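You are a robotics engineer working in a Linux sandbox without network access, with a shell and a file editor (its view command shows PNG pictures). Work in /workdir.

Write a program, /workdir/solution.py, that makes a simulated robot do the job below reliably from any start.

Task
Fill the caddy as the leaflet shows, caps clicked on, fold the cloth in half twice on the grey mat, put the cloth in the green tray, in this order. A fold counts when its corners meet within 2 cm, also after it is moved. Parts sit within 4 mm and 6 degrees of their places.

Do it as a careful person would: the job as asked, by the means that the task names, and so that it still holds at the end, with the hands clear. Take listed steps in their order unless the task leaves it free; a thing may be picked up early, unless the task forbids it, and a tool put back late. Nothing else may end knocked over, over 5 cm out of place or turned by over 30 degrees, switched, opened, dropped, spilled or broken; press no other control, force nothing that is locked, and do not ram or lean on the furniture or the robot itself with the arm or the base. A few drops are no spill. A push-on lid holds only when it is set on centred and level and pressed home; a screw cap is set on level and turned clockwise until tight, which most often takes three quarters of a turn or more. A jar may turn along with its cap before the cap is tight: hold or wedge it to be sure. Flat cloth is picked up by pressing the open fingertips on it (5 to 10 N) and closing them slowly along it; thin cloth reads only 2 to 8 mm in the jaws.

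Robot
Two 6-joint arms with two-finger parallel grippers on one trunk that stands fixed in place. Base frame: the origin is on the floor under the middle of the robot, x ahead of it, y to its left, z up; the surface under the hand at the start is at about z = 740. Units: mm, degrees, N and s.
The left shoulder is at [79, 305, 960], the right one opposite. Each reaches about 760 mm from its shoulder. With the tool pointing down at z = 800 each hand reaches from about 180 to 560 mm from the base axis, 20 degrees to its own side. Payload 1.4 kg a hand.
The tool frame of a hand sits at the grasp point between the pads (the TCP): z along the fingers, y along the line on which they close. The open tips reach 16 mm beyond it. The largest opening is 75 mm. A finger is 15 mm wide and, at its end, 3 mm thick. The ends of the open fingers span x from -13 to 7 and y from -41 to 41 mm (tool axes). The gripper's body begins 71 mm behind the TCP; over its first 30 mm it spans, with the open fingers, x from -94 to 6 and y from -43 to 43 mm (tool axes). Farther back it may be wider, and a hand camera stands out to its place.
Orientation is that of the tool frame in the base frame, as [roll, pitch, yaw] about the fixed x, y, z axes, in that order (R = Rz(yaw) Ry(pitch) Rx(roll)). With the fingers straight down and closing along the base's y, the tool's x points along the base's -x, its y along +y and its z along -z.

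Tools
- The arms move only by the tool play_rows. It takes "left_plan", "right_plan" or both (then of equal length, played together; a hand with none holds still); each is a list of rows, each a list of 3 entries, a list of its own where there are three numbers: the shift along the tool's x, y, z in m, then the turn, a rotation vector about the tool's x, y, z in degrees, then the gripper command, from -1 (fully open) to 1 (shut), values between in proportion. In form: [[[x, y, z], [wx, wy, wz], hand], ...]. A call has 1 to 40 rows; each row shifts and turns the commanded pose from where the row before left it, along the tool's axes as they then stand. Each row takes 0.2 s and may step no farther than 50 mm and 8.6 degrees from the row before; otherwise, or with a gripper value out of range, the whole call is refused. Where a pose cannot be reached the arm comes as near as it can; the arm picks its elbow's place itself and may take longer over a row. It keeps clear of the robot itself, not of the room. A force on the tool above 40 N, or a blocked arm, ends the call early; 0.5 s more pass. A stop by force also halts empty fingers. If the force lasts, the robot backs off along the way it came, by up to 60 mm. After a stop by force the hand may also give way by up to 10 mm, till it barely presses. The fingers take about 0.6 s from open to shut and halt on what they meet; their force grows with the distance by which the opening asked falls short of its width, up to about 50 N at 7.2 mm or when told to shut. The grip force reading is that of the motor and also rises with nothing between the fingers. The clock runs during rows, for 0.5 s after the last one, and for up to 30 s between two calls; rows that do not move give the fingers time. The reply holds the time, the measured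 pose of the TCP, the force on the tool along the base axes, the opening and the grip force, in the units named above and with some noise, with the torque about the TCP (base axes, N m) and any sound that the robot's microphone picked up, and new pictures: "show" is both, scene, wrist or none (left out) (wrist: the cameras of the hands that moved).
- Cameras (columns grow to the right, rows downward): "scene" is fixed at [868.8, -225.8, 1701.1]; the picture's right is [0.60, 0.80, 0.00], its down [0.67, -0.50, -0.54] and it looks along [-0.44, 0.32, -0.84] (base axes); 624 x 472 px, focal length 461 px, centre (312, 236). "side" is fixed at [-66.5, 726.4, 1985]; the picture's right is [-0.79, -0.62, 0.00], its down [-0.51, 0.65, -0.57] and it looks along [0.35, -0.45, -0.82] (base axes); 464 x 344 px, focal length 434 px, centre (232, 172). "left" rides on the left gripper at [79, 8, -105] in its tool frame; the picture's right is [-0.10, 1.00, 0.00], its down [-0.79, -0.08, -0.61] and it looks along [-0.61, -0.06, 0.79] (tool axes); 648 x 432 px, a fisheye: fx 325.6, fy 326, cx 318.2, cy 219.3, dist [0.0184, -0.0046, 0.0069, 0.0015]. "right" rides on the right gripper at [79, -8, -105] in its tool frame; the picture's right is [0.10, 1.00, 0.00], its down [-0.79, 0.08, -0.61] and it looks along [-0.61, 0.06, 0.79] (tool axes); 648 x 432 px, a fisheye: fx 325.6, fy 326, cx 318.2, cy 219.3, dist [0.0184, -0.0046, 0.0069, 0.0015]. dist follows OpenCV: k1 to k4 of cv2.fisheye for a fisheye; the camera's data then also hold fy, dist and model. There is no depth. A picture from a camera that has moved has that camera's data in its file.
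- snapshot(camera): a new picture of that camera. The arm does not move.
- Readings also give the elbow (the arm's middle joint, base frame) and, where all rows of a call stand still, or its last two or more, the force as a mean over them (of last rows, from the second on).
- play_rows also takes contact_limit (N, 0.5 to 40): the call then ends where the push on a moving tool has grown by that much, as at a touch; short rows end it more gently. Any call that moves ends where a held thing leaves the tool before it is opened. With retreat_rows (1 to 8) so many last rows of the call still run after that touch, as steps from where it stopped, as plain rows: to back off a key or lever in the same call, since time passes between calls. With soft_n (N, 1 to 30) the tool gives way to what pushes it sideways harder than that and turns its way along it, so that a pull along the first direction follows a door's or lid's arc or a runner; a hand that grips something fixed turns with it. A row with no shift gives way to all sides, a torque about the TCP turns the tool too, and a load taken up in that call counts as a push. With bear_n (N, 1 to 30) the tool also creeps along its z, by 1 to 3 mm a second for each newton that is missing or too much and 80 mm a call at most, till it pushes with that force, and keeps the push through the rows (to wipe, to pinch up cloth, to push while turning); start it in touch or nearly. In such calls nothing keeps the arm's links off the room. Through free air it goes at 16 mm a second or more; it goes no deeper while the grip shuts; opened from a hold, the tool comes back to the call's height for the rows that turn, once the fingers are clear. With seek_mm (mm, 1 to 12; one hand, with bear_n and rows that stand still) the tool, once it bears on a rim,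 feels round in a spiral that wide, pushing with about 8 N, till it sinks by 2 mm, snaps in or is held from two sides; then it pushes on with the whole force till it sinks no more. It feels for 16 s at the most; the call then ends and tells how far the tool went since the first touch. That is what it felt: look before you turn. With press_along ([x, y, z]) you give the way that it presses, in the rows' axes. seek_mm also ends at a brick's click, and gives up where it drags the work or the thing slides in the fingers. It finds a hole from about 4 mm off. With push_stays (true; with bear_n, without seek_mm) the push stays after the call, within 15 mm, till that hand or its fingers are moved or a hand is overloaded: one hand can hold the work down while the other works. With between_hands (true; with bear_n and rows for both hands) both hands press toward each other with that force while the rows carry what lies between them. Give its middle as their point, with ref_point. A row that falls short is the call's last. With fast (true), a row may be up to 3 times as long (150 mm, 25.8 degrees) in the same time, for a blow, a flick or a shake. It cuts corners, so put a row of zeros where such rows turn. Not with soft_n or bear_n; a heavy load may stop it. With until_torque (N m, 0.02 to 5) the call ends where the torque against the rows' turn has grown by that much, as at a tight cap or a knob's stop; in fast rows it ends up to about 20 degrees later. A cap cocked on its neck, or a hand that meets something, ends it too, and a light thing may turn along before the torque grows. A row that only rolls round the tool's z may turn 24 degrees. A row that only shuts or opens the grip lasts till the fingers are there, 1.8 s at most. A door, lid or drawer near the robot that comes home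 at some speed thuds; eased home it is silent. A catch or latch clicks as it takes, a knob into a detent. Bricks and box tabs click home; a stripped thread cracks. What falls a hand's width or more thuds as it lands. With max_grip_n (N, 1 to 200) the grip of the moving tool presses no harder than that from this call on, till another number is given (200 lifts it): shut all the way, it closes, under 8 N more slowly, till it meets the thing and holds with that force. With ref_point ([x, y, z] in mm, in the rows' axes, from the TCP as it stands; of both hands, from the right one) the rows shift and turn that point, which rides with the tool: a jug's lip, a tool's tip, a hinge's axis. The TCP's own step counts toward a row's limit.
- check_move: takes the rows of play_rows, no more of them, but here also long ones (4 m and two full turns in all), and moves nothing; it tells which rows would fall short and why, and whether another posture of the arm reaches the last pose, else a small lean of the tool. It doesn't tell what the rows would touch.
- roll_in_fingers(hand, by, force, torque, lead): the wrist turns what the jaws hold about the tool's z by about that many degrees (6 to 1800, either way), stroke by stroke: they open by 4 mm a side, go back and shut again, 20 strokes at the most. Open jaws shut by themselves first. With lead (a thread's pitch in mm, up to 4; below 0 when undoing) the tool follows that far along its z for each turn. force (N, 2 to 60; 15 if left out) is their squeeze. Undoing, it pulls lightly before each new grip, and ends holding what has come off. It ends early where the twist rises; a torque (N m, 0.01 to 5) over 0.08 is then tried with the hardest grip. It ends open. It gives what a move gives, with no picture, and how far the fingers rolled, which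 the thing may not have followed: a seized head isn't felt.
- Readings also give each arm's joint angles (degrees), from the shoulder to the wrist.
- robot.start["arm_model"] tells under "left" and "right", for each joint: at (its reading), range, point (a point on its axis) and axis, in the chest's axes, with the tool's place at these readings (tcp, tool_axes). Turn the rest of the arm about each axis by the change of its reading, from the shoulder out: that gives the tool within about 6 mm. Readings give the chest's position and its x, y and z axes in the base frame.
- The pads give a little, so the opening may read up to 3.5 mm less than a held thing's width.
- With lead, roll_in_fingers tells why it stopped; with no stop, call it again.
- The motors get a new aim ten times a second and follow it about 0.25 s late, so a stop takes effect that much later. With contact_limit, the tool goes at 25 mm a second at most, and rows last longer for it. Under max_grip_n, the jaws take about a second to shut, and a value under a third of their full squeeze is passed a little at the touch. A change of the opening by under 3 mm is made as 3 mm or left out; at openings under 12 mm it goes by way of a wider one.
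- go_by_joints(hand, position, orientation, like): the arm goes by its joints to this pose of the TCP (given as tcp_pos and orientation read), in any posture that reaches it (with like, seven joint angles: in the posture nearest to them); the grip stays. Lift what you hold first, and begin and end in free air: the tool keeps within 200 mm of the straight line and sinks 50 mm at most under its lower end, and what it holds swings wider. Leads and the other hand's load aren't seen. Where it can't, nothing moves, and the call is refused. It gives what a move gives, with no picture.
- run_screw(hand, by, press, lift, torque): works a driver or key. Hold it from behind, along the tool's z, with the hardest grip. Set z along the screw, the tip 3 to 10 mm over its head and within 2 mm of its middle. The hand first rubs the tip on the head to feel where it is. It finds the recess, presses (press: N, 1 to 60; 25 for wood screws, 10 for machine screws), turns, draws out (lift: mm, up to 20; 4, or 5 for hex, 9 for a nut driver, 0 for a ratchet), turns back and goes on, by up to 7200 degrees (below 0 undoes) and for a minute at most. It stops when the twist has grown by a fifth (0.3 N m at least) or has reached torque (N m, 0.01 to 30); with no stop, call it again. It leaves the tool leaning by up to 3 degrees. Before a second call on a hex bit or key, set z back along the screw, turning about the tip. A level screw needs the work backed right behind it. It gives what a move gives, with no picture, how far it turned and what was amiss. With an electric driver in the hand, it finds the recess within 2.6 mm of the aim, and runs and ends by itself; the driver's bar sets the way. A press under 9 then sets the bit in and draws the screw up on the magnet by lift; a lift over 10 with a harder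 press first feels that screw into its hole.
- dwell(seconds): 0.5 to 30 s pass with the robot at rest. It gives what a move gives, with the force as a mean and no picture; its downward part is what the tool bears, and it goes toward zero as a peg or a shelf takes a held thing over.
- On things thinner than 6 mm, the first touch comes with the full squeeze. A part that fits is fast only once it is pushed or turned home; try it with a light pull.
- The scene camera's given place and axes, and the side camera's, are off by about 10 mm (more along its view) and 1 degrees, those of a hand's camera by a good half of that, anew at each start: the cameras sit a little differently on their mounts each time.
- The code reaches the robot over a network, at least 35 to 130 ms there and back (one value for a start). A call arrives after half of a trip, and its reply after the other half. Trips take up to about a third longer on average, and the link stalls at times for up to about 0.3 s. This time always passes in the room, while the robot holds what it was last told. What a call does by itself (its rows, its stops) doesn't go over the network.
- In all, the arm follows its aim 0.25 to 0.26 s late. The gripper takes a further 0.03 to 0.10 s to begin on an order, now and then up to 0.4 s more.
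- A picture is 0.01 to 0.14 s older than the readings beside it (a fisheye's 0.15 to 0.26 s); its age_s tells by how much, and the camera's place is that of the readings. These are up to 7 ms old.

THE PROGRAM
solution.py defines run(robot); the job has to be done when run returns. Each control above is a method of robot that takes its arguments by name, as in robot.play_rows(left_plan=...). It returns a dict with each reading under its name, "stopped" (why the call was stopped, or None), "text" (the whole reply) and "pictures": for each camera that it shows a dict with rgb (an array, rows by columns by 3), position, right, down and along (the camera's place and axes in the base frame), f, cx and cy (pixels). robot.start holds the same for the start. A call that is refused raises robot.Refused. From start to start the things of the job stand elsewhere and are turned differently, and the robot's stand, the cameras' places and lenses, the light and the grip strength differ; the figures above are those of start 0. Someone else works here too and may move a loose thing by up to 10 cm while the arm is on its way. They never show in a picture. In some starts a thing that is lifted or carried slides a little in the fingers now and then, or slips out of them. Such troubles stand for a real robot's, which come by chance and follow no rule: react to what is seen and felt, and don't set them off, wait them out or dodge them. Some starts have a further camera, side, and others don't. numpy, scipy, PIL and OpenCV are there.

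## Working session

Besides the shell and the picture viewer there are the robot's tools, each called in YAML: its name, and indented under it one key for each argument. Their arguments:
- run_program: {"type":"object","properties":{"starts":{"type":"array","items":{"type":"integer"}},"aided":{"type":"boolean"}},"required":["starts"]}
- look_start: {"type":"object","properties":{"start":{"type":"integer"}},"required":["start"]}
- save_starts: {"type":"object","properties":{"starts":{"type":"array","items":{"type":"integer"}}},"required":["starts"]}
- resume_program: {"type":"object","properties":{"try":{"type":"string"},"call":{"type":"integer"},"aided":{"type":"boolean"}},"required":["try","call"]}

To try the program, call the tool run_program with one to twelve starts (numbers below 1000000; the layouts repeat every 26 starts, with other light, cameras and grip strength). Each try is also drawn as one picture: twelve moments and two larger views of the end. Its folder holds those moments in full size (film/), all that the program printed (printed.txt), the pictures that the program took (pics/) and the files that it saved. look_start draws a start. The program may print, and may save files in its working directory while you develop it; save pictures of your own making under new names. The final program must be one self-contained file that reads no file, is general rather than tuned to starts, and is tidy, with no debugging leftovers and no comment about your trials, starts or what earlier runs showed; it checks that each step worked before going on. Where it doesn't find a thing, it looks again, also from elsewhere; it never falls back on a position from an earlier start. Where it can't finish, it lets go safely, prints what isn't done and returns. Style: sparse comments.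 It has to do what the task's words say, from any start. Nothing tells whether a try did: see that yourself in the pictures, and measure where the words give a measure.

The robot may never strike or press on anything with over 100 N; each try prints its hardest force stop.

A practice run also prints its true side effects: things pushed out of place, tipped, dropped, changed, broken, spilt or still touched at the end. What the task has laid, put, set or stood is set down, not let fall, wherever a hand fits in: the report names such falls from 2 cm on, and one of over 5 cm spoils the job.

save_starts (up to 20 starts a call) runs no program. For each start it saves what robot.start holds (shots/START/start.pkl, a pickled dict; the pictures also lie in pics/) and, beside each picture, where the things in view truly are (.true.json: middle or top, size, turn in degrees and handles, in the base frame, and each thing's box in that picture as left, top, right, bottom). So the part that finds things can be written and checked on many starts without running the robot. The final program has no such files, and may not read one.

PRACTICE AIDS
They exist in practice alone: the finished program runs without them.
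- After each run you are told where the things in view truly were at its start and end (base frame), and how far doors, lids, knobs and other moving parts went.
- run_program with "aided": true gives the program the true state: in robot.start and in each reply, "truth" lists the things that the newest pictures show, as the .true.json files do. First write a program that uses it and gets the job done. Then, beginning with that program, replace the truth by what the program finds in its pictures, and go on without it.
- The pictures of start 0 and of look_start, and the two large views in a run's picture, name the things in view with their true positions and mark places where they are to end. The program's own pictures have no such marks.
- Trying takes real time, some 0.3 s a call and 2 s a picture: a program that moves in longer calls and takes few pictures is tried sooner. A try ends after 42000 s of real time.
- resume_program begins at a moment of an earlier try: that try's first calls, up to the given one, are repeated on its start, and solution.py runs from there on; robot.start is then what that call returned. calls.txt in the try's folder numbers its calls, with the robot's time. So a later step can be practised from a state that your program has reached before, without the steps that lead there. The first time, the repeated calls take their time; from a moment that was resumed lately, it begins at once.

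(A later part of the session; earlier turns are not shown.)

```bash
cd /workdir && cat src/m_cloth.py
```

```text
SIDE = 308.
HAND = {'left': 1, 'right': -1}
PEEL = [(-203, 35, 100, 45), (-170, 65, 105, 35), (-125, 75, 95, 5), (-70, 55, 80, -35), (-40, 25, 72, -45), (-15, 10, 40, -45)]
TWO_PLIES = 1.85
WALL = Pose([-99.5, 0, 14])


class Folder(Pincher):
    """Folds the cloth and puts it into the tray."""

    def near_corners(self):
        """The left and the right corner of the edge that faces the robot."""
        views, (x, y, _) = [], self.mat.p
        for arm in self.arms * 3:
            views += self.tour(arm, self.on_mat(-80, 60 * HAND[arm.side]), 4)
            with suppress(Stuck):
                outline, cut = cloth_outline(views, Map(x - 260, x + 300, y - 320, y + 320, 2), MAT + 2)
                corners = corners_of(outline)
                left, right = map(level, np.roll(corners, -np.argmax(corners @ [-1, 1]), 0)[:2])
                if not cut.any() and abs(norm(left - right) - SIDE) < 25:
                    self.park(arm)
                    return {self.left: left, self.right: right}
        raise Stuck('the cloth was not found lying open')

    def draw_in(self, corners):
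        """Slides the cloth till its left corner lies clear of the mat's rim and within easy reach; tells whether it had to."""
        corner, left = corners[self.left], unit(corners[self.left] - corners[self.right])
        x, y, _ = (self.mat.inv() * Pose(corner)).p
        beyond = norm((corner - SHOULDER['left'])[:2]) - 505
        shift = self.on_mat(max(x, K('inx', -155)), max(y, min(y + beyond, 165))) - corner
        if norm(shift) < 20:
            return False
        spot = corner + K('iny', 130) * np.cross(left, UP) - 35 * left + THICK[1] * UP
        arm = min(self.arms, key=lambda arm: norm(spot - SHOULDER[arm.side]))
        self.pat(arm, spot, heading(0), K('inf', 3.5), shift)
        self.tell('drawn%.0f,%.0f' % tuple(shift[:2]), None, self.look(arm))  # dev
        self.park(arm)
        return True

    def holding(self, arm, spot, way, pitch=0., also=(), lean=0.):
        """The pose that brings the held cloth to a spot."""
        pose = lambda shifts: self.posture(arm, spot, way, arm.facing, range(-60, 61, 3), pitch, 10, shifts, range(-40, 41, 10), False, lean=lean)
        with suppress(Stuck):
            return pose(also)
        return pose(())

    def pick(self, arm, corner, edges, depth, layers, facings):
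        """Looks at a corner, whose edges face two ways, and scoops it up; returns its place and whether it is held."""
        def place():
            options = []
            for twist, facing in product(range(-40, 41, 8), facings):
                with suppress(Stuck):
                    way = rot(2, twist) @ -unit(sum(edges))
                    tool, width = self.astride(arm, corner, way, facing, depth, layers)
                    options.append((slant(tool) ** 2 + .7 * (layers * twist) ** 2 + 500 * (facing != facings[0]), facing, tool, way, width))
            if not options:
                raise Stuck('the cloth is out of reach')
            _, arm.facing, *stance = min(options, key=lambda option: option[0])
            return stance

        for aside in (0, 30, 0, -30, 0):
            tool, _, width = place()
            with suppress(Stuck):
                self.hover(arm, tool.shifted(abs(aside) * UP - aside * level(tool.R[:, 0], 0)), width)
            view = self.look(arm)
            seen = cloth_corner([view], corner, *edges, self.ground(corner) + 2 * layers - 1, 60)
            self.tell('end ' + arm.side, seen, view)  # dev
            if seen is not None:
                miss = seen - corner
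                corner = seen if layers == 1 else corner + miss * min(.4, 4 / max(norm(miss), 1))
                if not aside and (layers > 1 or norm(miss) < 15):
                    break
        facings = [arm.facing]
        tool, way, width = place()
        if jaw(width) != arm.grip:
            self.grip(arm, width)
        return corner, way, self.scoop(arm, tool, way, layers)

    def unroll(self, hinges, layers):
        """Sets the held pleats down, each at a spot and facing a way; the front finger lets go, and the rear one combs and presses them flat."""
        low, wide = 4 + 3 * layers, 42
        tools = {arm: self.holding(arm, spot + low * UP, way, also=[(norm(self.insets[arm]) + 6 + 4 * layers) * way], lean=K('lean', 6)) for arm, (spot, way) in hinges.items()}
        rears = {arm: TIP - [0, np.copysign(wide / 2, tools[arm].R[:, 1] @ way), 0] for arm, (_, way) in hinges.items()}

        def poses(short, *ups):
            return {arm: [(tools[arm] * Pose(TIP - rears[arm])).shifted(max(norm(self.insets[arm]) - short, 0) * way + up * UP) for up in ups]
                    for arm, (_, way) in hinges.items()}

        persist(self.carry, {arm: [tool] for arm, tool in tools.items()}, free=False)
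        for arm, tool in tools.items():
            persist(self.settle, arm, (tool * Pose(TIP)).p, TIP, 1.5, 2)
        self.tell('laid%.0f' % slant(tool)); self.rear('laid', hinges)  # dev
        comb = K('comb', 1) if layers > 1 else -2
        persist(self.play, {arm: [arm.order] for arm in hinges}, [jaw(13)])
        persist(self.carry, poses(np.inf, comb, comb), 6, wide)
        for arm, (tool,) in poses(np.inf, comb).items():
            self.settle(arm, (tool * Pose(rears[arm])).p, rears[arm], 1.5, 1)
        self.rear('open', hinges)  # dev
        for short in K('combs', (12,)) if layers > 1 else K('comb1', (19, 12)):
            self.carry(poses(short, comb, comb, 1 - low), 5, free=False)
            self.play({arm: np.linspace(arm.order, self.bearing_on(arm, -K('iron', 1.5) * UP, rears[arm]), 4)[1:] for arm in hinges})
            self.rear('iron', hinges)  # dev
            self.carry(poses(short, 3, 3), 5, free=False)
        for arm in hinges:
            self.rise(arm)
        self.rear('up', hinges, layers > 1)  # dev

    def facings(self, arm, edge):
        """The ways round in which a hand may take its corner to lay it at an edge."""
        hand = arm.facing = HAND[arm.side]
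        with suppress(Stuck):
            if slant(self.holding(arm, (edge * Pose([0, hand * SIDE / 2, 7])).p, edge.R @ heading(45 * hand))) < 25:
                return -hand, hand
        return [-hand]

    def take_corners(self, corners, edge):
        """Each hand takes a near corner and they pull the edge between them taut."""
        axes = rot(2, bearing(corners[self.left] - corners[self.right]) - 90)
        (ahead, left, _), insets = axes.T, {}
        for more in (0, 2, 4, 6, 12, 20):
            for arm in [arm for arm in self.arms if arm not in insets]:
                hand = HAND[arm.side]
                corners[arm], _, held = self.pick(arm, corners[arm], (-ahead, hand * left), K('h', 30.5) - 1.5 * hand + more, 1, self.facings(arm, edge))
                if held:
                    insets[arm] = level(arm.grasp - corners[arm], 0) @ axes
                else:
                    self.rise(arm)
            if len(insets) == 2:
                down = {arm: arm.tool() for arm in self.arms}
                with suppress(Slipped):
                    self.carry({arm: [down[arm].shifted(30 * UP + HAND[arm.side] * left * shift) for shift in (0, 12)] for arm in self.arms}, free=False)
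                log('   insets', *[v[:2].round() for v in insets.values()], 'span %.0f' % ((self.tip(self.left) - self.tip(self.right)) @ left))  # dev
                insets = {arm: inset for arm, inset in insets.items() if arm.opening > HELD + .15}
                if len(insets) == 2:
                    self.insets, self.span = insets, norm(self.tip(self.left) - self.tip(self.right))
                    return
                self.carry({arm: [down[arm].shifted((3 if arm in insets else 30) * UP)] for arm in self.arms})
        raise Stuck('a corner of the cloth could not be picked up')

    def site(self):
        """Where the cloth's far edge is to lie, and the arm that then best reaches both its ends."""
        options, nearest = [], min(445, self.mat.p[0] + 20)
        for arm, x, y, yaw in product(self.arms, (15, 0, -15, -30), (-8, 7, 22), (0, -10, 10)):
            edge = self.mat * flat(x, y, 0, yaw)
            left, right = edge.carry(np.array([[0, SIDE / 2, 0], [0, -SIDE / 2, 0]]))
            tilt = lambda arm, spot, yaw, facing, *leans: slant(self.posture(arm, spot, edge.R @ heading(yaw), facing, *leans, width=60, twists=(-15, 0, 15)))
            cost = (x / 6) ** 4 + .3 * (y - 7) ** 2 + 2 * yaw ** 2 + 4 * max(nearest - right[0], 0) ** 2 + .7 * max(right[0] - 520, 0) ** 2
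            if arm is self.left:
                cost += 4 * max(nearest - left[0], 0) ** 2
            else:
                cost += 25 * max(self.mat.p[1] + 70, 0) + 1.5 * max(norm((left - SHOULDER['right'])[:2]) - 505, 0) ** 2
            with suppress(Stuck):
                if all(cost < option[0] for option in options):
                    tilts = np.array([tilt(self.left, left + 20 * heading(60), 45, -1), 2.5 * tilt(arm, left, -135, 1, [0]), tilt(arm, right, -45, 1)])
                    options.append((cost + tilts @ tilts + 100 * max(tilts[2] - 32, 0) ** 2, edge, arm))
        return min(options, key=lambda option: option[0], default=(0, self.mat, self.left))[1:]

    def far_corners(self, corners, known=()):
        """Corrects the far corners' places, a hidden one like the other; returns the pose of their edge and the arms that saw theirs."""
        left, misses = unit(corners[self.left] - corners[self.right]), {}
        for arm in self.arms:
            view = self.look(arm)
            seen = cloth_corner([view], corners[arm], np.cross(left, UP), HAND[arm.side] * left, MAT + 1, 40 if arm in known else 70)
            self.tell('far ' + arm.side, seen, view)  # dev
            if seen is not None:
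                misses[arm] = seen - corners[arm]
        for arm in self.arms:
            corners[arm] = corners[arm] + misses.get(arm, sum(misses.values()))
        log('  at', *(self.mat.inv().carry(np.array(list(corners.values())))[:, :2].round()))  # dev
        return Pose(sum(corners.values()) / 2, rot(2, bearing(corners[self.left] - corners[self.right]) - 90)), set(misses)

    def stretched(self, edge, back, up, yaw):
        """Where each hand holds its corner, and the way it faces, so far back and up from where the held edge is to lie."""
        middle = sum(self.insets.values())[1] / 2 - K('bias', 4)
        return {arm: ((edge * Pose([-back - self.insets[arm][0], middle + HAND[arm.side] * self.span / 2, up])).p,
                      edge.R @ heading(HAND[arm.side] * yaw)) for arm in self.arms}

    def spread(self, edge, *vias):
        self.carry({arm: [self.holding(arm, *self.stretched(edge, *via)[arm]) for via in vias] for arm in self.arms}, 12, free=False)

    def fold_once(self):
        """Both hands take the near corners, draw the cloth to the near part of the mat and lay them on the far ones."""
        self.fixtures[0] = box(-2000, 2000, -2000, 2000, 0, TABLE + 22)
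        goal, self.peeler = self.site()
        log('   site', (self.mat.inv() * goal).p[:2], round(bearing(goal.R[:, 0])), self.peeler.side)  # dev
        corners = self.near_corners()
        self.take_corners(self.near_corners() if self.draw_in(corners) else corners, goal)
        corners = {arm: (goal * Pose([K('blind', 25), HAND[arm.side] * SIDE / 2 - 8, 0])).p for arm in self.arms}
        goal = goal * flat(-5, 6, 0, 5)
        self.spread(goal, (50, 235, 0))
        (edge, _), held = self.far_corners(corners), goal
        for _ in range(2):
            pull = goal.R @ -np.clip((goal.inv() * edge).p, [5, -30, 0], [70, 30, 0])
            held, corners = held.shifted(pull), {arm: corner + pull for arm, corner in corners.items()}
            self.spread(held, (50, 235, 0), (105, 165, 0))
            edge, known = self.far_corners(corners)
            if len(known) < 2 or (goal.inv() * edge).p[0] < 9:
                break
        self.spread(edge, (135, 130, 10), (65, 62, 32))
        edge, _ = self.far_corners(corners, known)
        self.spread(edge, (20, 22, 45))
        self.unroll(self.stretched(edge, K('short', 4), 0, 45), 1)
        self.ends = corners
        self.tell('opened')  # dev
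        ahead, left, _ = edge.R.T
        self.even_up(self.right, corners[self.right], (ahead, -left), 3, 6.5, 1, np.outer(left, left))
        top, _ = self.even_up(self.peeler, corners[self.left], (ahead, left), 11, K('close1', 8), 1)
        self.excess = np.clip(top + 11, 0, 8)

    def fold_again(self):
        """One hand peels the left end over: first toward the crease, which flips the end, then out to the right corners."""
        arm, corner, target = self.peeler, self.ends[self.left], self.ends[self.right]
        across = unit(target - corner)
        ahead = np.cross(UP, across)
        self.park(self.other(arm))
        for depth in K('deep', (35.5, 38, 44, 50)):
            corner, way, held = self.pick(arm, corner, (ahead, -across), depth, 2, [1])
            down = arm.tool()
            self.tell('scooped')  # dev
            if held and (arm.opening > TWO_PLIES or depth > 46):
                persist(self.carry, {arm: [down.shifted(22 * UP + 2 * way + 3 * across), self.holding(arm, level(arm.grasp + 17 * way + K('slack', 12) * across, MAT + 62), way)]}, 12)
                view = self.look(arm)
                self.tell('raised', None, view)  # dev
                if K('stop', 0): raise Stuck('stop')  # dev
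                if arm.opening > (TWO_PLIES if depth < 46 else HELD) and not self.left_behind(view, corner + 25 * way, way):
                    break
                persist(self.carry, {arm: [down.shifted(22 * UP + 9 * way)]}, 8, free=False)
            persist(self.carry, {arm: [down.shifted(2 * UP + 6 * way)]}, 8, free=False)
            persist(self.carry, {arm: [down.shifted(4 * UP + way * (6 - depth / 2))]}, 5, depth)
            self.rise(arm)
            self.excess = min(self.excess + 4, 8)
        else:
            raise Stuck('the two left corners could not be picked up')
        inset = self.insets[arm] = level(arm.grasp - corner, 0)
        out = unit(ahead + across)
        hinge = (inset @ ahead + K('hx', -2)) * ahead - (inset @ across - K('hy', 0)) * across
        hinge -= out * (self.excess + np.interp(slant(self.holding(arm, target + hinge + 10 * UP, out)), [5, 15, 45], K('hu', [6, 12, 26])))
        log('   inset %.0f %.0f excess %.0f' % (inset @ ahead, inset @ across, self.excess))  # dev
        peel = lambda vias: [self.holding(arm, target + hinge + on * across - back * ahead + up * UP, rot(2, -yaw) @ across) for on, back, up, yaw in vias]
        self.carry({arm: peel(PEEL[:4])}, 12)
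        view = self.look(arm)
        seen = cloth_corner([view], target, ahead, across, MAT + 3, 25)
        self.tell('target', seen, view); log('   shifted', None if seen is None else (seen - target)[:2].round(), 'truly', (self.corners()[[2, 1]] - target)[:, :2].round().ravel())  # dev
        target = target if seen is None else seen
        self.carry({arm: peel(PEEL[4:])}, 12)
        self.unroll({arm: (target + hinge, out)}, 2)
        tips = self.even_up(self.right, target, (ahead, across), K('in2', .5) + self.excess / 2, K('close', 5.5), 3)
        self.stack = target + np.clip(np.mean(tips), -4, 0) * out, (ahead, across)

    def even_up(self, arm, corner, edges, inset, leeway, below, ways=np.eye(3)):
        """Slides the top layer till its tip lies so far inside the corner of the layers below.

        Returns how far beyond that corner the top layer and the outermost one then reach."""
        out, tips = unit(sum(edges)), (-inset, 0)
        self.park(self.other(arm))
        with suppress(Stuck):
            for tries_left in range(K('slides', 1) + below, -1, -1):
                view = self.watch(arm, corner - 15 * out)
                outmost, top = cloth_corner([view], corner, *edges, corner[2] + 3), top_corner(view, corner, out, 14 + 6 * below)
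                self.tell('above', None, view); C = self.corners(); lo, hi = (2, 3) if norm(C[0] - C[1]) < 150 else (3, 0) if norm(C[3] - corner) < 100 else (2, 1)  # dev
                uv = lambda p: None if p is None else (np.array([out, np.cross(UP, out)]) @ (p - C[lo])).round()  # dev
                log('    c%d%d' % (lo, hi), uv(corner), 'outmost', uv(outmost), 'top', uv(top), uv(C[hi])); top = level(C[hi], corner[2]) if K('truth', 0) else top  # dev
                outmost = corner if outmost is None else level(outmost, corner[2])
                if below == 1 and max(edges @ (outmost - corner)) > 3.5:
                    top = outmost
                if top is None:
                    break
                tips = ([top, outmost] - corner) @ out
                spare = max(tips[1] - 6, 0) * (norm(outmost - top) > 8)
                shift = ways @ (corner + np.clip(tips[0], -inset - spare, -inset) * out - top)
                if norm(shift) < leeway or not tries_left:
                    break
                self.pat(arm, top - 28 * out + 4 * UP, out, K('fs', 1.), shift * min(1, 18 / norm(shift)))
        return tips

    def left_behind(self, view, corner, inward, share=.5):
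        """Tells whether a picture still shows cloth where a corner lay."""
        spots = corner + np.concatenate([depth * rot(2, np.arange(-30, 31, 10)) @ unit(inward) for depth in (12, 15, 18)])
        log('   blue %.2f' % blueness(view, spots), view.sees(spots).sum())  # dev
        return blueness(view, spots) > share

    def tray_place(self):
        return flat(*self.tray.pose.p[:2], TABLE, (bearing(self.tray.pose.R[:, 0]) + 45) % 90 - 45)

    def tray_grip(self, place, goal):
        """The poses in which the right hand holds the tray's near wall before and after it has slid, and turned as far as may be."""
        arm, options, shift = self.right, [], goal.p - place.p
        for facing in (1, -1):
            with suppress(Stuck):
                tool = self.posture(arm, (place * WALL).p, place.R[:, 0], facing, also=[40 * UP, 1.1 * shift, shift + 40 * UP], width=26, skip=[self.tray])
                for part in (1, .5, 0):
                    end = Pose(goal.p, rot(2, part * bearing(goal.R[:, 0] @ place.R)) @ place.R) * place.inv() * tool
                    options += [(slant(tool) - 60 * part - 5 * facing, tool, end)] * bool(arm.slack(arm.joints(end)) > 2)
        if not options:
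            raise Stuck('the tray is out of reach')
        return min(options, key=lambda option: option[0])[1:]

    def shift_tray(self, goal):
        arm = self.right
        for attempt in range(5):
            self.park(self.left)
            place = self.tray_place()
            if norm(goal.p - place.p) < 22 + 2 * attempt and abs(bearing(goal.R[:, 0] @ place.R)) < 11 + 3 * attempt:
                return
            tool, end = self.tray_grip(place, goal)
            self.grip(arm, 26)
            self.travel(arm, arm.joints(tool * Pose(-35 * UP)))
            self.settle(arm, (tool * Pose(TIP - 30 * UP)).p, TIP, 2)
            with suppress(Halted):
                self.glide(arm, tool, 10)
                self.grip(arm, 0, 6, max_grip_n=12)
                self.glide(arm, end, 8, False)
            self.tray.pose = (end * tool.inv() * self.tray.pose).shifted(level(self.tip(arm) - (end * Pose(TIP)).p, 0))
            self.grip(arm, 26)
            self.withdraw(arm, -40 * arm.tool().R[:, 2])
            self.find(self.tray)
            log('   tray tilt %.0f' % slant(tool), (self.tray_place().p - goal.p)[:2].round(), '%.0f -> %.0f (%.0f)' % tuple(bearing(p.R[:, 0]) for p in (place, self.tray_place(), goal)))  # dev
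        raise Stuck('the tray could not be slid along')

    def dock(self, corner):
        """A place for the tray beside the mat, within reach and with its diagonal toward the pack."""
        y = self.on_mat(0, -322)[1]
        easy, utmost = SHOULDER['right'][0] + np.sqrt(np.square([490, 512]) - (y - SHOULDER['right'][1]) ** 2)
        x = np.clip(self.tray.pose.p[0], min(corner[0] + 70, easy), np.clip(corner[0] + 70, easy, utmost))
        return flat(x, y, TABLE, np.clip(.4 * (bearing([x, y] - corner[:2]) + 45), -14, 0))

    def trailing(self, spot, way, vias):
        """Poses, so far back and up from a spot, in which the right hand holds the corners along the slope of the pack behind them."""
        return [self.holding(self.right, spot - back * way + up * UP, np.cross(UP, way), pitch=K('pitch', 27) + up * K('slope', .25)) for back, up in vias]

    def all_lifted(self, corner, edges):
        """The left camera looks under the lifted corners for one that has stayed."""
        out, stayed = unit(sum(edges)), False
        with suppress(Stuck):
            view = self.watch(self.left, corner, 130 * edges[0] - 310 * edges[1] + 250 * UP)
            self.tell('lifted', None, view)  # dev
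            stayed = self.left_behind(view, corner - 3 * out, rot(2, -12) @ -out, .8)
        self.park(self.left)
        return not stayed

    def nip(self, corner, edges):
        """The right hand takes the very tips of the corners between its fingers, which twists them but leaves no crease."""
        arm, out = self.right, unit(sum(edges))
        arm.facing = -1
        grip = lambda spot, width: self.posture(arm, spot, np.cross(UP, out), -1, [0], K('pitch', 27), width, [40 * UP], (0, -8, 8, -16, 16))
        for depth, force in zip(K('d', (6, 9, 12, 16)), K('fn', (3.5, 6, 8, 8))):
            self.hover(arm, grip(corner - depth * out, 70), 70)
            view = self.look(arm)
            outmost = cloth_corner([view], corner, *edges, MAT + 5)
            self.tell('stack', [corner] + [outmost] * (outmost is not None), view)  # dev
            outmost = corner if outmost is None else outmost
            spot = corner - depth * out
            width = np.clip(26 + 2.83 * max(edges @ (outmost - spot)), 50, 72)
            self.grip(arm, width)
            if self.straddle(arm, grip(spot, width), force) and (TWO_PLIES < arm.opening < K('bunched', 3.35) or depth > 8):
                self.tell('gripped')  # dev
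                gripped, down, lift = arm.opening, arm.tool(), self.trailing(level(self.tip(arm)), out, K('lift', [(0, 20), (6, 45), (20, 70)]))
                with suppress(Slipped):
                    self.carry({arm: lift}, 8)
                    if arm.opening > HELD and (2.55 > arm.opening > gripped - .4 or self.all_lifted(corner, edges)):
                        return
                    self.carry({arm: lift[::-1] + [down.shifted(2 * UP)]}, 8, free=False)
            self.carry({arm: [arm.tool()] * 4}, 5, 45)
            self.rise(arm)
        raise Stuck('the corners of the pack could not be picked up')

    def tow(self):
        """Draws the pack low over the rim into the tray, so that the upper layers ride along, and lets go."""
        arm, start, tray = self.right, level(self.tip(self.right), TABLE + 4), self.tray_place()
        way = tray.R @ heading(-45)
        skew = bearing(tray.p + 112 * way - start) - bearing(way)
        spot = level(tray.p + K('corner', 110) * rot(2, np.clip(skew / 4, -3, 3)) @ way, TABLE + 4)
        last, high = rot(2, -skew / 3) @ way, K('high', 75)
        first = spot - 105 * last - start
        log('   drape skew %.0f' % skew, 'tilt %.0f' % slant(self.trailing(spot, way, [(0, 7)])[0]))  # dev
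        self.carry({arm: self.trailing(start, unit(first), [(-25, high), (20 - norm(first), high)])
                    + self.trailing(spot, last, [(85, high - 15), (30, 35)]) + self.trailing(spot, way, [(0, 7), (0, K('drop', -2))])}, 12, free=False)
        self.turned = rot(2, bearing(way) + skew / 4 + 45)  # dev
        self.tell('down')  # dev
        self.grip(arm, 28)
        spot = level(self.tip(arm), TABLE + 4)
        self.carry({arm: self.trailing(spot, way, [(0, 22), (0, 57)])}, 6)
        self.tell('freed')  # dev
        return spot, way

    def tips(self, corner, edges):
        """How high the corners stand, and how far the top one lies from the outermost; from two pictures."""
        out = unit(sum(edges))
        views = [self.watch(self.right, corner, offset) for offset in (170 * (UP - out), 200 * UP)]
        aslant, above = [cloth_corner([view], corner + 20 * out, *edges, corner[2], 70) for view in views]
        self.tell('aslant', None, views[0])  # dev
        if above is None:
            raise Stuck('the corners were not seen')
        aslant, top = corner + 60 * out if aslant is None else aslant, top_corner(views[1], corner, out, 32)
        slopes = [(tip - view.pose.p) @ out / (view.pose.p - corner)[2] for tip, view in zip((aslant, above), views)]
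        return (above - aslant) @ out / (slopes[1] - slopes[0]), 0 * UP if top is None else level(top - above, 0)

    def flatten(self, corner, out):
        """Smooths the corners if they stand up or have parted, and evens them up."""
        edges = rot(2, np.array([45, -45])) @ out
        height, lag = self.tips(corner, edges)
        log('    height %.0f lag %.0f %.0f' % (height, norm(lag), lag @ out), (self.corners()[[2, 1, 0, 3], 2] - corner[2]).round())  # dev
        if height > K('stand', 18):
            self.pat(self.right, corner - K('patat', 2) * out + 3 * UP, out, K('patf', 2.5))
            self.tell('patted')  # dev
            height, lag = self.tips(corner, edges)
            log('    height %.0f lag %.0f %.0f' % (height, norm(lag), lag @ out), (self.corners()[[2, 1, 0, 3], 2] - corner[2]).round())  # dev
        if norm(lag) > 12:
            self.even_up(self.right, corner, edges, K('in3', 2), K('close3', 7), 3)

    def stow(self):
        """The right hand draws the tray within reach, tows the pack into it and slides it back."""
        corner, edges = self.stack
        self.find(self.tray)
        home = self.tray_place()
        self.shift_tray(self.dock(corner))
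        self.nip(corner, edges)
        corner, out = self.tow()
        with suppress(Stuck):
            self.flatten(corner, out)
        self.shift_tray(home)
        if blueness(self.find(self.tray), self.tray.pose.carry(circle(0, 0, 8, 45))) < .8:
            raise Stuck('the cloth does not lie in the tray')
```

```bash
cd /workdir && cat src/l_pinch.py; ls runs/219_start413 | head; ls runs/219_start413/pics | tail -5; tail -5 runs/219_start413/calls.txt | cut -c1-300
```

```text
TIP = np.array([.75, 0, 16])
LEANS = range(-30, 61, 3)
HELD = 1.1
THICK = {1: 2.3, 2: 2.6, 4: 3.3}
PRESS = {1: (2, 8), 2: (1.5, 3.5), 4: (3.5, 10)}


def fingertip(R):
    """The lowest point of the shut fingers, in the tool's axes."""
    return TIP + np.multiply.outer(np.clip(R[..., 2, 0] / .1, -1, 1), [-6.25, 0, 0])


def slant(tool):
    return float(np.degrees(np.arccos(-tool.R[2, 2])))


def within_reach(arm, tool):
    """The pose, tilted about the fingertips if the arm does not reach it otherwise."""
    tip = tool * Pose(TIP)
    tilts = np.outer(sorted(range(-20, 31, 2), key=abs), unit(np.cross(tip.p - SHOULDER[arm.side], UP)))
    tools = Pose(tip.p, turn(tilts) @ tip.R) * Pose(-TIP)
    return tools[int(np.argmax(arm.slack(arm.joints(tools)) > -3))]


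def persist(move, *args, **options):
    """Goes on with a move during which the cloth may leave the fingers."""
    for _ in range(3):
        with suppress(Slipped):
            return move(*args, **options)


def level(spot, z=MAT):
    return np.r_[spot[:2], z]


def cloth_corner(views, rough, one, other, z, radius=40.):
    """Where the cloth's edges that face the two directions meet near a spot; None if that is out of sight."""
    grid = Map(rough[0] - 2 * radius, rough[0] + 2 * radius, rough[1] - 2 * radius, rough[1] + 2 * radius, 1.)
    layers = tint(grid.layers(views, z), 'cloth')
    blue = cv2.morphologyEx(np.uint8(cv2.GaussianBlur(np.float32(consensus(layers)), (0, 0), .8) > .5), cv2.MORPH_OPEN, np.ones((3, 3), np.uint8))
    _, labels, stats, _ = cv2.connectedComponentsWithStats(blue)
    if stats[1:, 4].max(initial=0) < 500:
        return None
    points = grid.spots(z)[labels == 1 + stats[1:, 4].argmax()]
    tip = points[(points @ (one + other)).argmax()]
    near = points[norm(points - tip) < 20] - tip
    corner = tip + one * np.percentile(near @ one, 99.5) + other * np.percentile(near @ other, 99.5)
    unseen = np.isnan(layers).all(0)[norm(grid.xy - corner[:2]) < 5]
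    return None if unseen.any() or norm((corner - rough)[:2]) > radius else level(corner)


def top_corner(view, rough, out, radius):
    """The tip of the pack's top layer near a corner that points a way, by the shade along its edges; None if it is not seen."""
    grid = Map(-80, 25, -80, 25, .5)
    spots = rough + grid.spots(8) @ rot(2, 45 - bearing(out))
    colour, seen = sample(view.colour, view.pixels(spots)), view.sees(spots)
    shade, blue = np.log(colour.sum(-1) + .05), cv2.GaussianBlur(np.float32(tint(colour, 'cloth')), (0, 0), 1.5)
    grain = np.abs(cv2.GaussianBlur(shade, (0, 0), 2) - cv2.GaussianBlur(shade, (0, 0), 4))[(blue > .9) & seen]
    shade /= np.clip(np.median(np.r_[grain, 0]) / .0065, 1, 1.8)
    offsets = Map(-36, 36.1, -36, 36.1, .5).xy
    smear = lambda image, weight: cv2.filter2D(np.float32(image), -1, np.float32(share(weight)))

    def edge(across, along):
        band = lambda image, at: smear(image, np.exp(-((across - at) / .8) ** 2 - (along / 4) ** 2)[50:-50, 50:-50])
        step = band(shade, -1.2) - band(shade, 1.2) - .3 * (band(shade, -4) - band(shade, 4))
        on_cloth = band(blue, 2.5) ** 2
        sure = (np.clip((step - .012) / .04, 0, 1) * on_cloth + .45 * (1 - on_cloth)) * band(blue, -2) ** 2 * (band(seen, 0) > .99)
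        return smear(sure, np.exp(-(across / .6) ** 2 + along / 25) * (along < 0))

    one, other = (np.max([edge(*np.moveaxis(axes @ rot(2, angle)[:2, :2], -1, 0)) for angle in range(-21, 22, 3)], 0) for axes in (offsets, offsets[..., ::-1]))
    score = (2 * np.sqrt(np.abs(one * other)) - .001 * grid.xy.sum(-1)) * (norm(grid.xy + radius / 4) < radius)
    return level(spots.reshape(-1, 3)[score.argmax()], rough[2]) if score.max() > .6 else None


def blueness(view, spots):
    """The share of the spots in sight that have the cloth's colour."""
    seen = view.sees(spots)
    return float(np.sum(tint(sample(view.colour, view.pixels(spots)), 'cloth') * seen) / max(seen.sum(), 1))


class Pincher(Filler):
    """Picks up, carries and smooths cloth."""

    def tip(self, arm):
        return (arm.tool() * Pose(TIP)).p

    def off_mat(self, spot):
        return np.abs(self.mat.inv().carry(spot[None])[0, :2]).max() - MAT_HALF

    def ground(self, spot):
        return MAT if self.off_mat(spot) < 4 else TABLE

    def posture(self, arm, spot, way, facing, leans=LEANS, pitch=0., width=40., also=(), twists=(0,), apart=True, skip=(), lean=0.):
        """A pose that brings the fingertips to a spot, closing along the way, tilted and twisted as little as reach and room allow.

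        The same axes must also serve at the given shifts from the spot."""
        leaned, pitched, twisted = np.array(list(product(leans, range(-39, 64, 3), twists)), float).T
        R = turn(np.outer(twisted, UP)) @ turn(np.outer(-leaned, np.cross(UP, way))) @ aim(bearing(way) + 90 * facing, pitched)
        tools = Pose(spot - R @ TIP + 6.25 * np.abs(R[:, 2, :1]) * UP, R)
        cost = (leaned - lean) ** 2 + .4 * (pitched - pitch) ** 2 + .5 * twisted ** 2 + (twisted / 6.5) ** 4
        joints = [arm.joints(tools.shifted(shift)) for shift in [0 * UP, *also]]
        good = np.nonzero(np.all([arm.slack(q) >= 4 for q in joints], 0))[0]
        good = good[np.argsort(cost[good])][:800]
        for q in joints * bool(len(good)):
            balls = arm.balls(q[good], width)
            height = np.where(balls[..., 3] > 0, balls[..., 2] - balls[..., 3] - MAT - 15, np.inf).min(-1)
            room = np.minimum(gap(self.obstacles(arm, skip)[1:], balls, 15), height + 5)
            if apart:
                room = np.minimum(room, gap(self.other(arm).solids(), balls, 55) - 40)
            cost[good] += np.where(room > 4, 3 * (15 - room) ** 2, np.inf)
        if np.isinf(cost[good].min(initial=np.inf)):
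            raise Stuck('the cloth is out of reach')
        return tools[good[cost[good].argmin()]]

    def carry(self, vias, step=15., width=None, free=True):
        """Takes each arm straight from pose to pose, all in step, while the fingers may open to a width."""
        paths, last = {arm: [] for arm in vias}, {arm: arm.tool() for arm in vias}
        for goals in zip(*([within_reach(arm, tool) for tool in tools] for arm, tools in vias.items())):
            n = int(max(max(norm(goal.p - last[arm].p) / step, norm(turn_of(last[arm].R.T @ goal.R)) / 5) for arm, goal in zip(vias, goals))) + 1
            for arm, goal in zip(vias, goals):
                path = arm.joints(last[arm].toward(goal, np.arange(n + 1) / n))
                good = np.nonzero(arm.slack(path) > -3)[0]
                if not len(good):
                    raise Stuck('the cloth is out of reach')
                paths[arm] += list(resample(path[good], np.interp(np.arange(1, n + 1), good, np.arange(len(good)))))
                last[arm] = goal
        if width is None:
            self.follow({arm: np.array(path) for arm, path in paths.items()}, free)
        else:
            self.play({arm: arm.orders(path) for arm, path in paths.items()}, [arm.grip] + [jaw(opening) for opening in np.linspace(max(arm.opening, 13), width, len(paths[arm]) - 1)])

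    def touch(self, arm, tool, force, point=None):
        """Lowers the fingertips to a pose and presses with them."""
        point = fingertip(tool.R) if point is None else point
        self.carry({arm: [tool.shifted(12 * UP)]}, 20)
        self.settle(arm, tool.p + tool.R @ point + 10 * UP, point, 1.2)
        self.nudge(arm, -11 * UP, point, free=False)
        self.play({arm: np.linspace(arm.order, self.bearing_on(arm, force, point), 4)[1:]})

    def sideways(self, arm, shift):
        """The change of the motor orders that shifts the fingertips a little."""
        return np.r_[np.linalg.solve(arm.levers(fingertip(arm.tool().R))[:, :3], shift), 0, 0, 0]

    def astride(self, arm, edge, way, facing, depth, layers):
        """The pose and opening with one fingertip outside an edge, clear of the mat's rim, and the other so deep on the cloth."""
        out = min(range(6, 23, 4), key=lambda out: -4 < self.off_mat(edge - out * way) < 10)
        outer, inner, width = self.ground(edge - out * way), self.ground(edge + depth * way) + THICK[layers], depth + out
        spot = level(edge + way * (depth - out) / 2, (outer + inner) / 2)
        tool = self.posture(arm, spot, way, facing, [np.degrees((inner - outer) / width)], width=width, also=[40 * UP, way * width / 2])
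        return tool.shifted(level(tool.R[:, 0], 0) * np.clip(25 * tool.R[2, 0], K('side', -9), 4.5)), width

    def rise(self, arm, height=35.):
        goal = self.tip(arm) + height * UP
        for _ in range(3):
            with suppress(Halted):
                return self.nudge(arm, goal - self.tip(arm), TIP, 3)

    def hover(self, arm, tool, width):
        self.grip(arm, width, max_grip_n=200)
        self.travel(arm, arm.joints(tool.shifted(40 * UP)))

    def watch(self, arm, spot, offset=200 * UP):
        """A picture of a spot from about so far off, past the open fingers."""
        draw = lambda low, high: self.chance.uniform(low, high, 4000)
        R = turn(np.degrees(np.arccos(unit(offset)[2])) * unit(np.cross(UP, offset))) @ aim(draw(-180, 180), draw(-40, 5), draw(-22, 22))
        offsets = -norm(offset) * R @ SIGHT
        q = arm.joints(Pose(spot + offsets - R @ arm.mount.p, R))
        cost, good = norm((q - arm.q) * EFFORT) / 6 + norm(offsets - offset), np.nonzero(arm.slack(q) > 5)[0]
        good = good[np.argsort(cost[good])][:300]
        if len(good):
            balls = arm.balls(q[good], ANY_OPENING)
            good = good[(gap(self.obstacles(arm), balls) > 12) & (gap(self.other(arm).solids(), balls, 50) > 40)]
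        if not len(good):
            raise Stuck('no camera can be brought over the cloth')
        self.travel(arm, q[good[0]])
        self.grip(arm, OPEN)
        return self.look(arm)

    def drag(self, arm, goal):
        """Slides fingertips that bear on the cloth."""
        for _ in range(3):
            miss = level(goal - self.tip(arm), 0)
            if norm(miss) > 2.5:
                self.play({arm: arm.order + np.outer([.33, .67, 1], self.sideways(arm, miss))})

    def pat(self, arm, spot, out, force=3.5, shift=0 * UP):
        """Presses the shut fingers on the cloth, and slides its top layer along."""
        tool = self.posture(arm, spot, np.cross(UP, out), -1, [0], 8, 0, [40 * UP, shift], (0, -8, 8, -16, 16))
        self.hover(arm, tool, 0)
        self.touch(arm, tool, -force * UP)
        for goal in np.linspace(self.tip(arm), self.tip(arm) + shift, int(norm(shift) / 20) + 2)[1:]:
            self.drag(arm, goal)
        self.relax(arm)
        self.rise(arm)

    def scoop(self, arm, tool, way, layers):
        """The inner finger holds the cloth down while the outer one sweeps the edge up against it; tells whether that caught it.

        The hand's lean keeps the outer finger on the ground, also up the mat's edge."""
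        self.touch(arm, tool, PRESS[layers] @ np.array([way, -UP]))
        self.fingers(arm, way)  # dev
        widths, tool = np.r_[np.linspace(arm.opening, 13, int(arm.opening / 5)), 0, 0, 0], arm.tool()
        pin = self.tip(arm) + way * arm.opening / 2
        drops = [self.ground(pin) + THICK[layers] - self.ground(pin - (width - 6 * (width < widths[0])) * way) for width in widths]
        leans = np.degrees(drops / np.maximum(widths, K('floor', 11) if layers > 1 else 16) - drops[0] / widths[0]).clip(max=90 * (layers > 1 or drops[0] > THICK[1] + 1))
        tools = Pose(pin - np.outer(widths / 2, way), turn(np.outer(leans, np.cross(way, UP))) @ tool.R) * Pose(-TIP)
        changes = arm.joints(tools) - arm.joints(tool)
        if not np.isfinite(changes).all():
            changes = np.outer((widths[0] - widths) / 2, self.sideways(arm, way))
        with suppress(Slipped):
            self.play({arm: arm.order + changes[1:]}, [arm.grip] + [jaw(width) for width in widths[1:-1]])
        self.fingers(arm, way)  # dev
        return self.clinch(arm)

    def straddle(self, arm, tool, force):
        """Both fingers slide over the ground and gather what lies between them; tells whether they hold it."""
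        self.touch(arm, tool, -7 * UP)
        self.play({arm: np.linspace(arm.order, self.bearing_on(arm, -force * UP, fingertip(tool.R)), 3)[1:]})
        self.fingers(arm, tool.R[:, 1])  # dev
        widths = np.r_[np.linspace(arm.opening, 13, int(arm.opening / 6))[1:], 0, 0]
        with suppress(Slipped):
            self.play({arm: [arm.order] * len(widths)}, [jaw(width) for width in widths])
        self.fingers(arm, tool.R[:, 1])  # dev
        return self.clinch(arm)

    def clinch(self, arm):
        """Sees that the fingers are shut, and stops pressing down; tells whether they hold cloth."""
        if arm.opening > 5:
            self.grip(arm, 0)
        arm.grasp = self.tip(arm)
        with suppress(Slipped):
            self.relax(arm)
        return HELD < arm.opening < 9
calls.txt
film
film.png
pics
printed.txt
solution.py
680_right.png
691_right.json
691_right.png
693_right.json
693_right.png
638 1272.8 s play_rows
639 1273.6 s play_rows
640 1275.2 s play_rows
641 1275.9 s play_rows
642 1281.5 s play_rows
```

```bash
cd /workdir && for s in 413 415 420; do echo $s $(ls runs/219_start$s/pics | grep png | tail -28 | sed 's/.png//' | tr '\n' ' '); done; cat cv.sh
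```

```text
413 512_left 514_left 516_left 519_left 523_left 533_right 543_left 544_right 547_left 548_right 550_left 551_right 571_right 574_right 579_right 590_right 592_right 606_right 621_right 636_right 639_right 651_right 654_right 669_left 677_right 680_right 691_right 693_right
415 641_right 643_right 645_right 647_right 649_right 651_right 653_right 655_right 657_right 659_right 661_right 663_right 666_left 669_left 671_left 673_left 675_left 677_left 679_left 681_left 683_left 685_left 687_left 689_left 691_left 693_left 695_left 697_left
420 677_right 688_left 689_right 691_left 692_right 695_left 696_right 718_right 722_left 726_left 735_left 737_left 752_right 765_right 780_right 784_left 800_left 804_right 817_right 833_left 840_right 843_right 846_right 861_right 874_right 888_right 900_left 903_left
#!/bin/bash
# cv.sh cols globs... : montage of scene crops (round the cloth) and wrist pictures
python3 - "$@" <<'PY'
import glob,cv2,sys,numpy as np
from mont import mont
F=[f for g in sys.argv[2:] for f in sorted(glob.glob('runs/'+g),key=lambda f:(f.split('/')[1],f.split('/')[-1][2:]))];ims=[]
for f in F:
    im=cv2.imread(f)
    if '/s_' in f:
        b,g,r=np.moveaxis(im.astype(float),-1,0);n,_,st,c=cv2.connectedComponentsWithStats(np.uint8((b>1.5*r)&(b>1.1*g)&(b>40)));k=1+st[1:,4].argmax() if n>1 else 0;w=int(max(st[k,2],st[k,3],90)*.7)
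        x,y=int(st[k,0]+st[k,2]/2),int(st[k,1]+st[k,3]/2);im=cv2.resize(cv2.copyMakeBorder(im,w,w,w,w,0)[y:y+2*w,x:x+2*w],(300,300),interpolation=cv2.INTER_CUBIC)
    else: im=cv2.resize(im[0:400,124:524],(300,300))
    ims.append(np.uint8(255*(im/255.)**.8))
mont(ims,int(sys.argv[1]),'tmp/a.png',1,[f[5:8]+'.'+f.split('/')[1].split('start')[1]+f.split('/')[-1][1:-4] for f in F])
PY
```

```bash
cd /workdir && cat > pm.sh <<'EOF'
#!/bin/bash
# pm.sh cols RUN_startS:n,n,n ... : montage of a final run's own pictures
python3 - "$@" <<'PY'
import glob,cv2,sys,numpy as np
from mont import mont
F=[f for a in sys.argv[2:] for n in a.split(':')[1].split(',') for f in glob.glob('runs/%s/pics/%s_*.png'%(a.split(':')[0],n))]
mont([np.uint8(255*(cv2.resize(cv2.imread(f)[0:432,60:580],(390,324))/255.)**.8) for f in F],int(sys.argv[1]),'tmp/a.png',1,[f.split('start')[1][:3]+' '+f.split('/')[-1][:-4] for f in F])
PY
EOF
chmod +x pm.sh; ls runs/219_start415/pics | grep png | tail -48 | head -22| sed 's/.png//' | tr '\n' ' '; ./pm.sh 4 219_start413:590,592,606,621,636,639,651,654,669,677,680,691
```

```text
487_right 491_left 495_left 507_left 509_left 525_right 537_right 550_right 563_right 566_right 578_right 582_right 598_right 601_right 616_right 619_right 630_right 633_left 635_left 639_right 641_right 643_right 
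```

View /workdir/tmp/a.png

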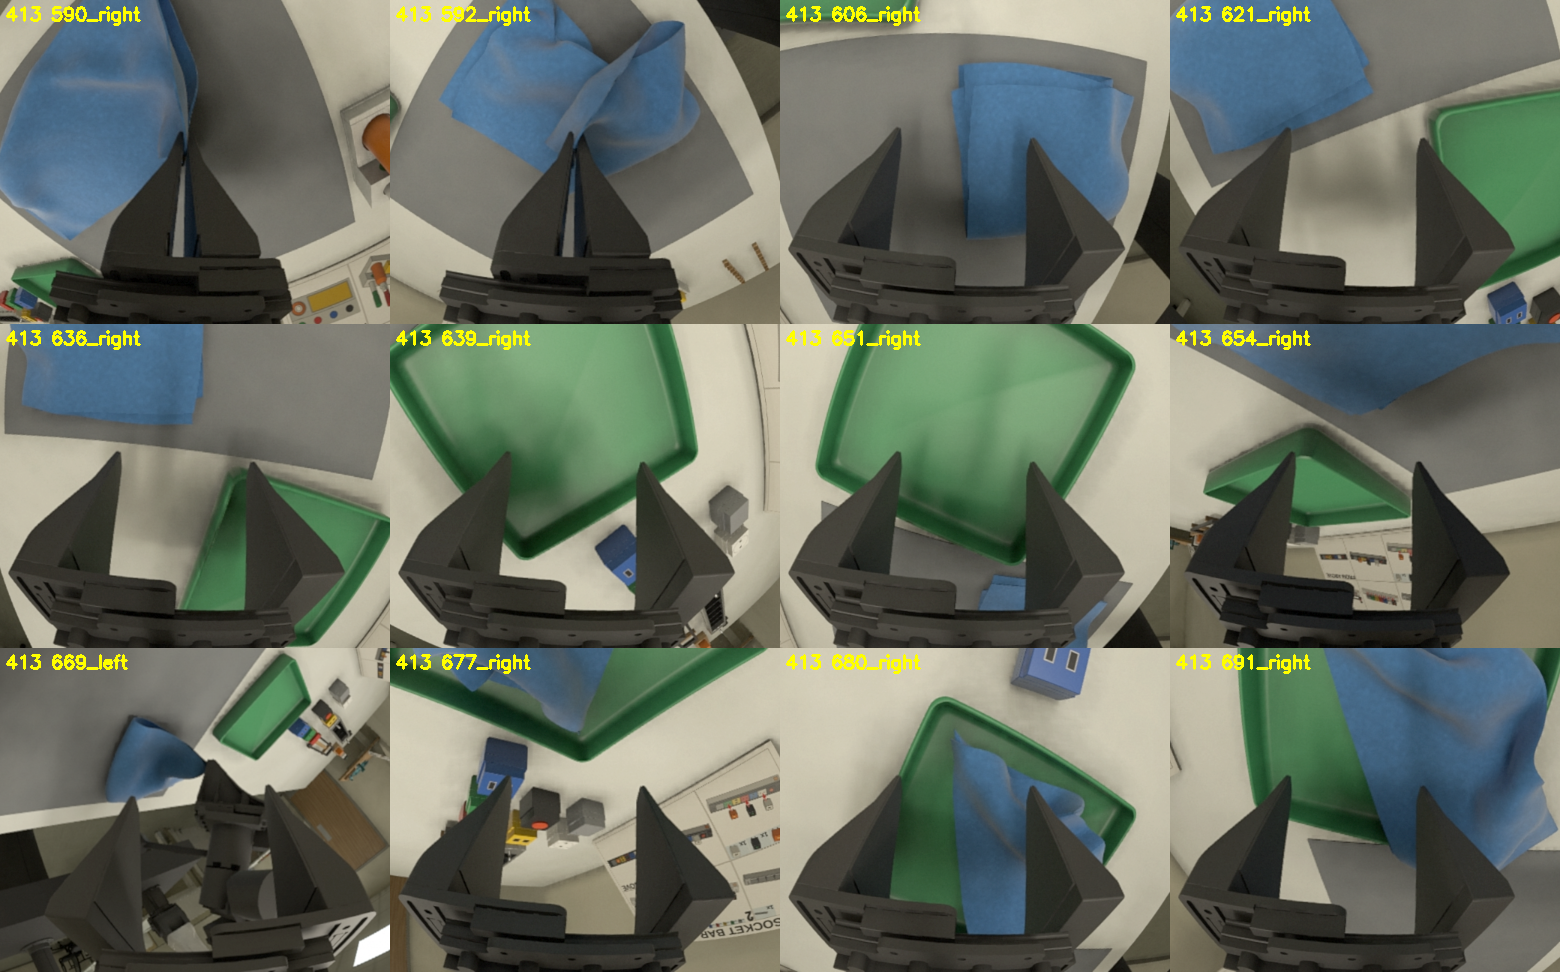

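```bash
cd /workdir && ./pm.sh 4 219_start415:550,563,578,582,598,601 219_start420:765,780,817,833,840,843; cat runs/219_start413/pics/669_left.json | head -c 600; for s in 411 412 413 414 415 416 417 418 419 420; do echo $s $(ls runs/219_start$s/pics | grep png | tail -9 | sed 's/.png//' | tr '\n' ' '); done
```

```text
{"position": [594.8, 55.1, 994.3], "right": [0.5459, -0.645, 0.5348], "down": [-0.6326, 0.1013, 0.7679], "along": [-0.5493, -0.7575, -0.3527], "f": 325.6, "cx": 318.2, "cy": 219.3, "fy": 326.0, "dist": [0.0184, -0.0046, 0.0069, 0.0015], "model": "fisheye", "age_s": 0.168}411 630_right 634_right 645_left 649_right 665_left 672_right 675_right 687_right 689_right
412 585_left 593_right 596_right 610_right 613_right 616_right 630_right 640_right 642_right
413 636_right 639_right 651_right 654_right 669_left 677_right 680_right 691_right 693_right
414 601_right 616_right 619_right 630_right 633_right 648_right 651_right 661_right 663_right
415 681_left 683_left 685_left 687_left 689_left 691_left 693_left 695_left 697_left
416 756_right 770_right 774_left 786_left 790_right 807_right 810_right 822_left 826_left
417 699_right 702_right 712_right 715_right 731_right 734_right 745_right 759_right 761_right
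418 951_left 956_left 971_left 973_left 976_left 980_left 982_left 984_left 986_left
419 613_right 625_left 629_right 643_left 651_right 654_right 657_right 667_right 669_right
420 833_left 840_right 843_right 846_right 861_right 874_right 888_right 900_left 903_left
```

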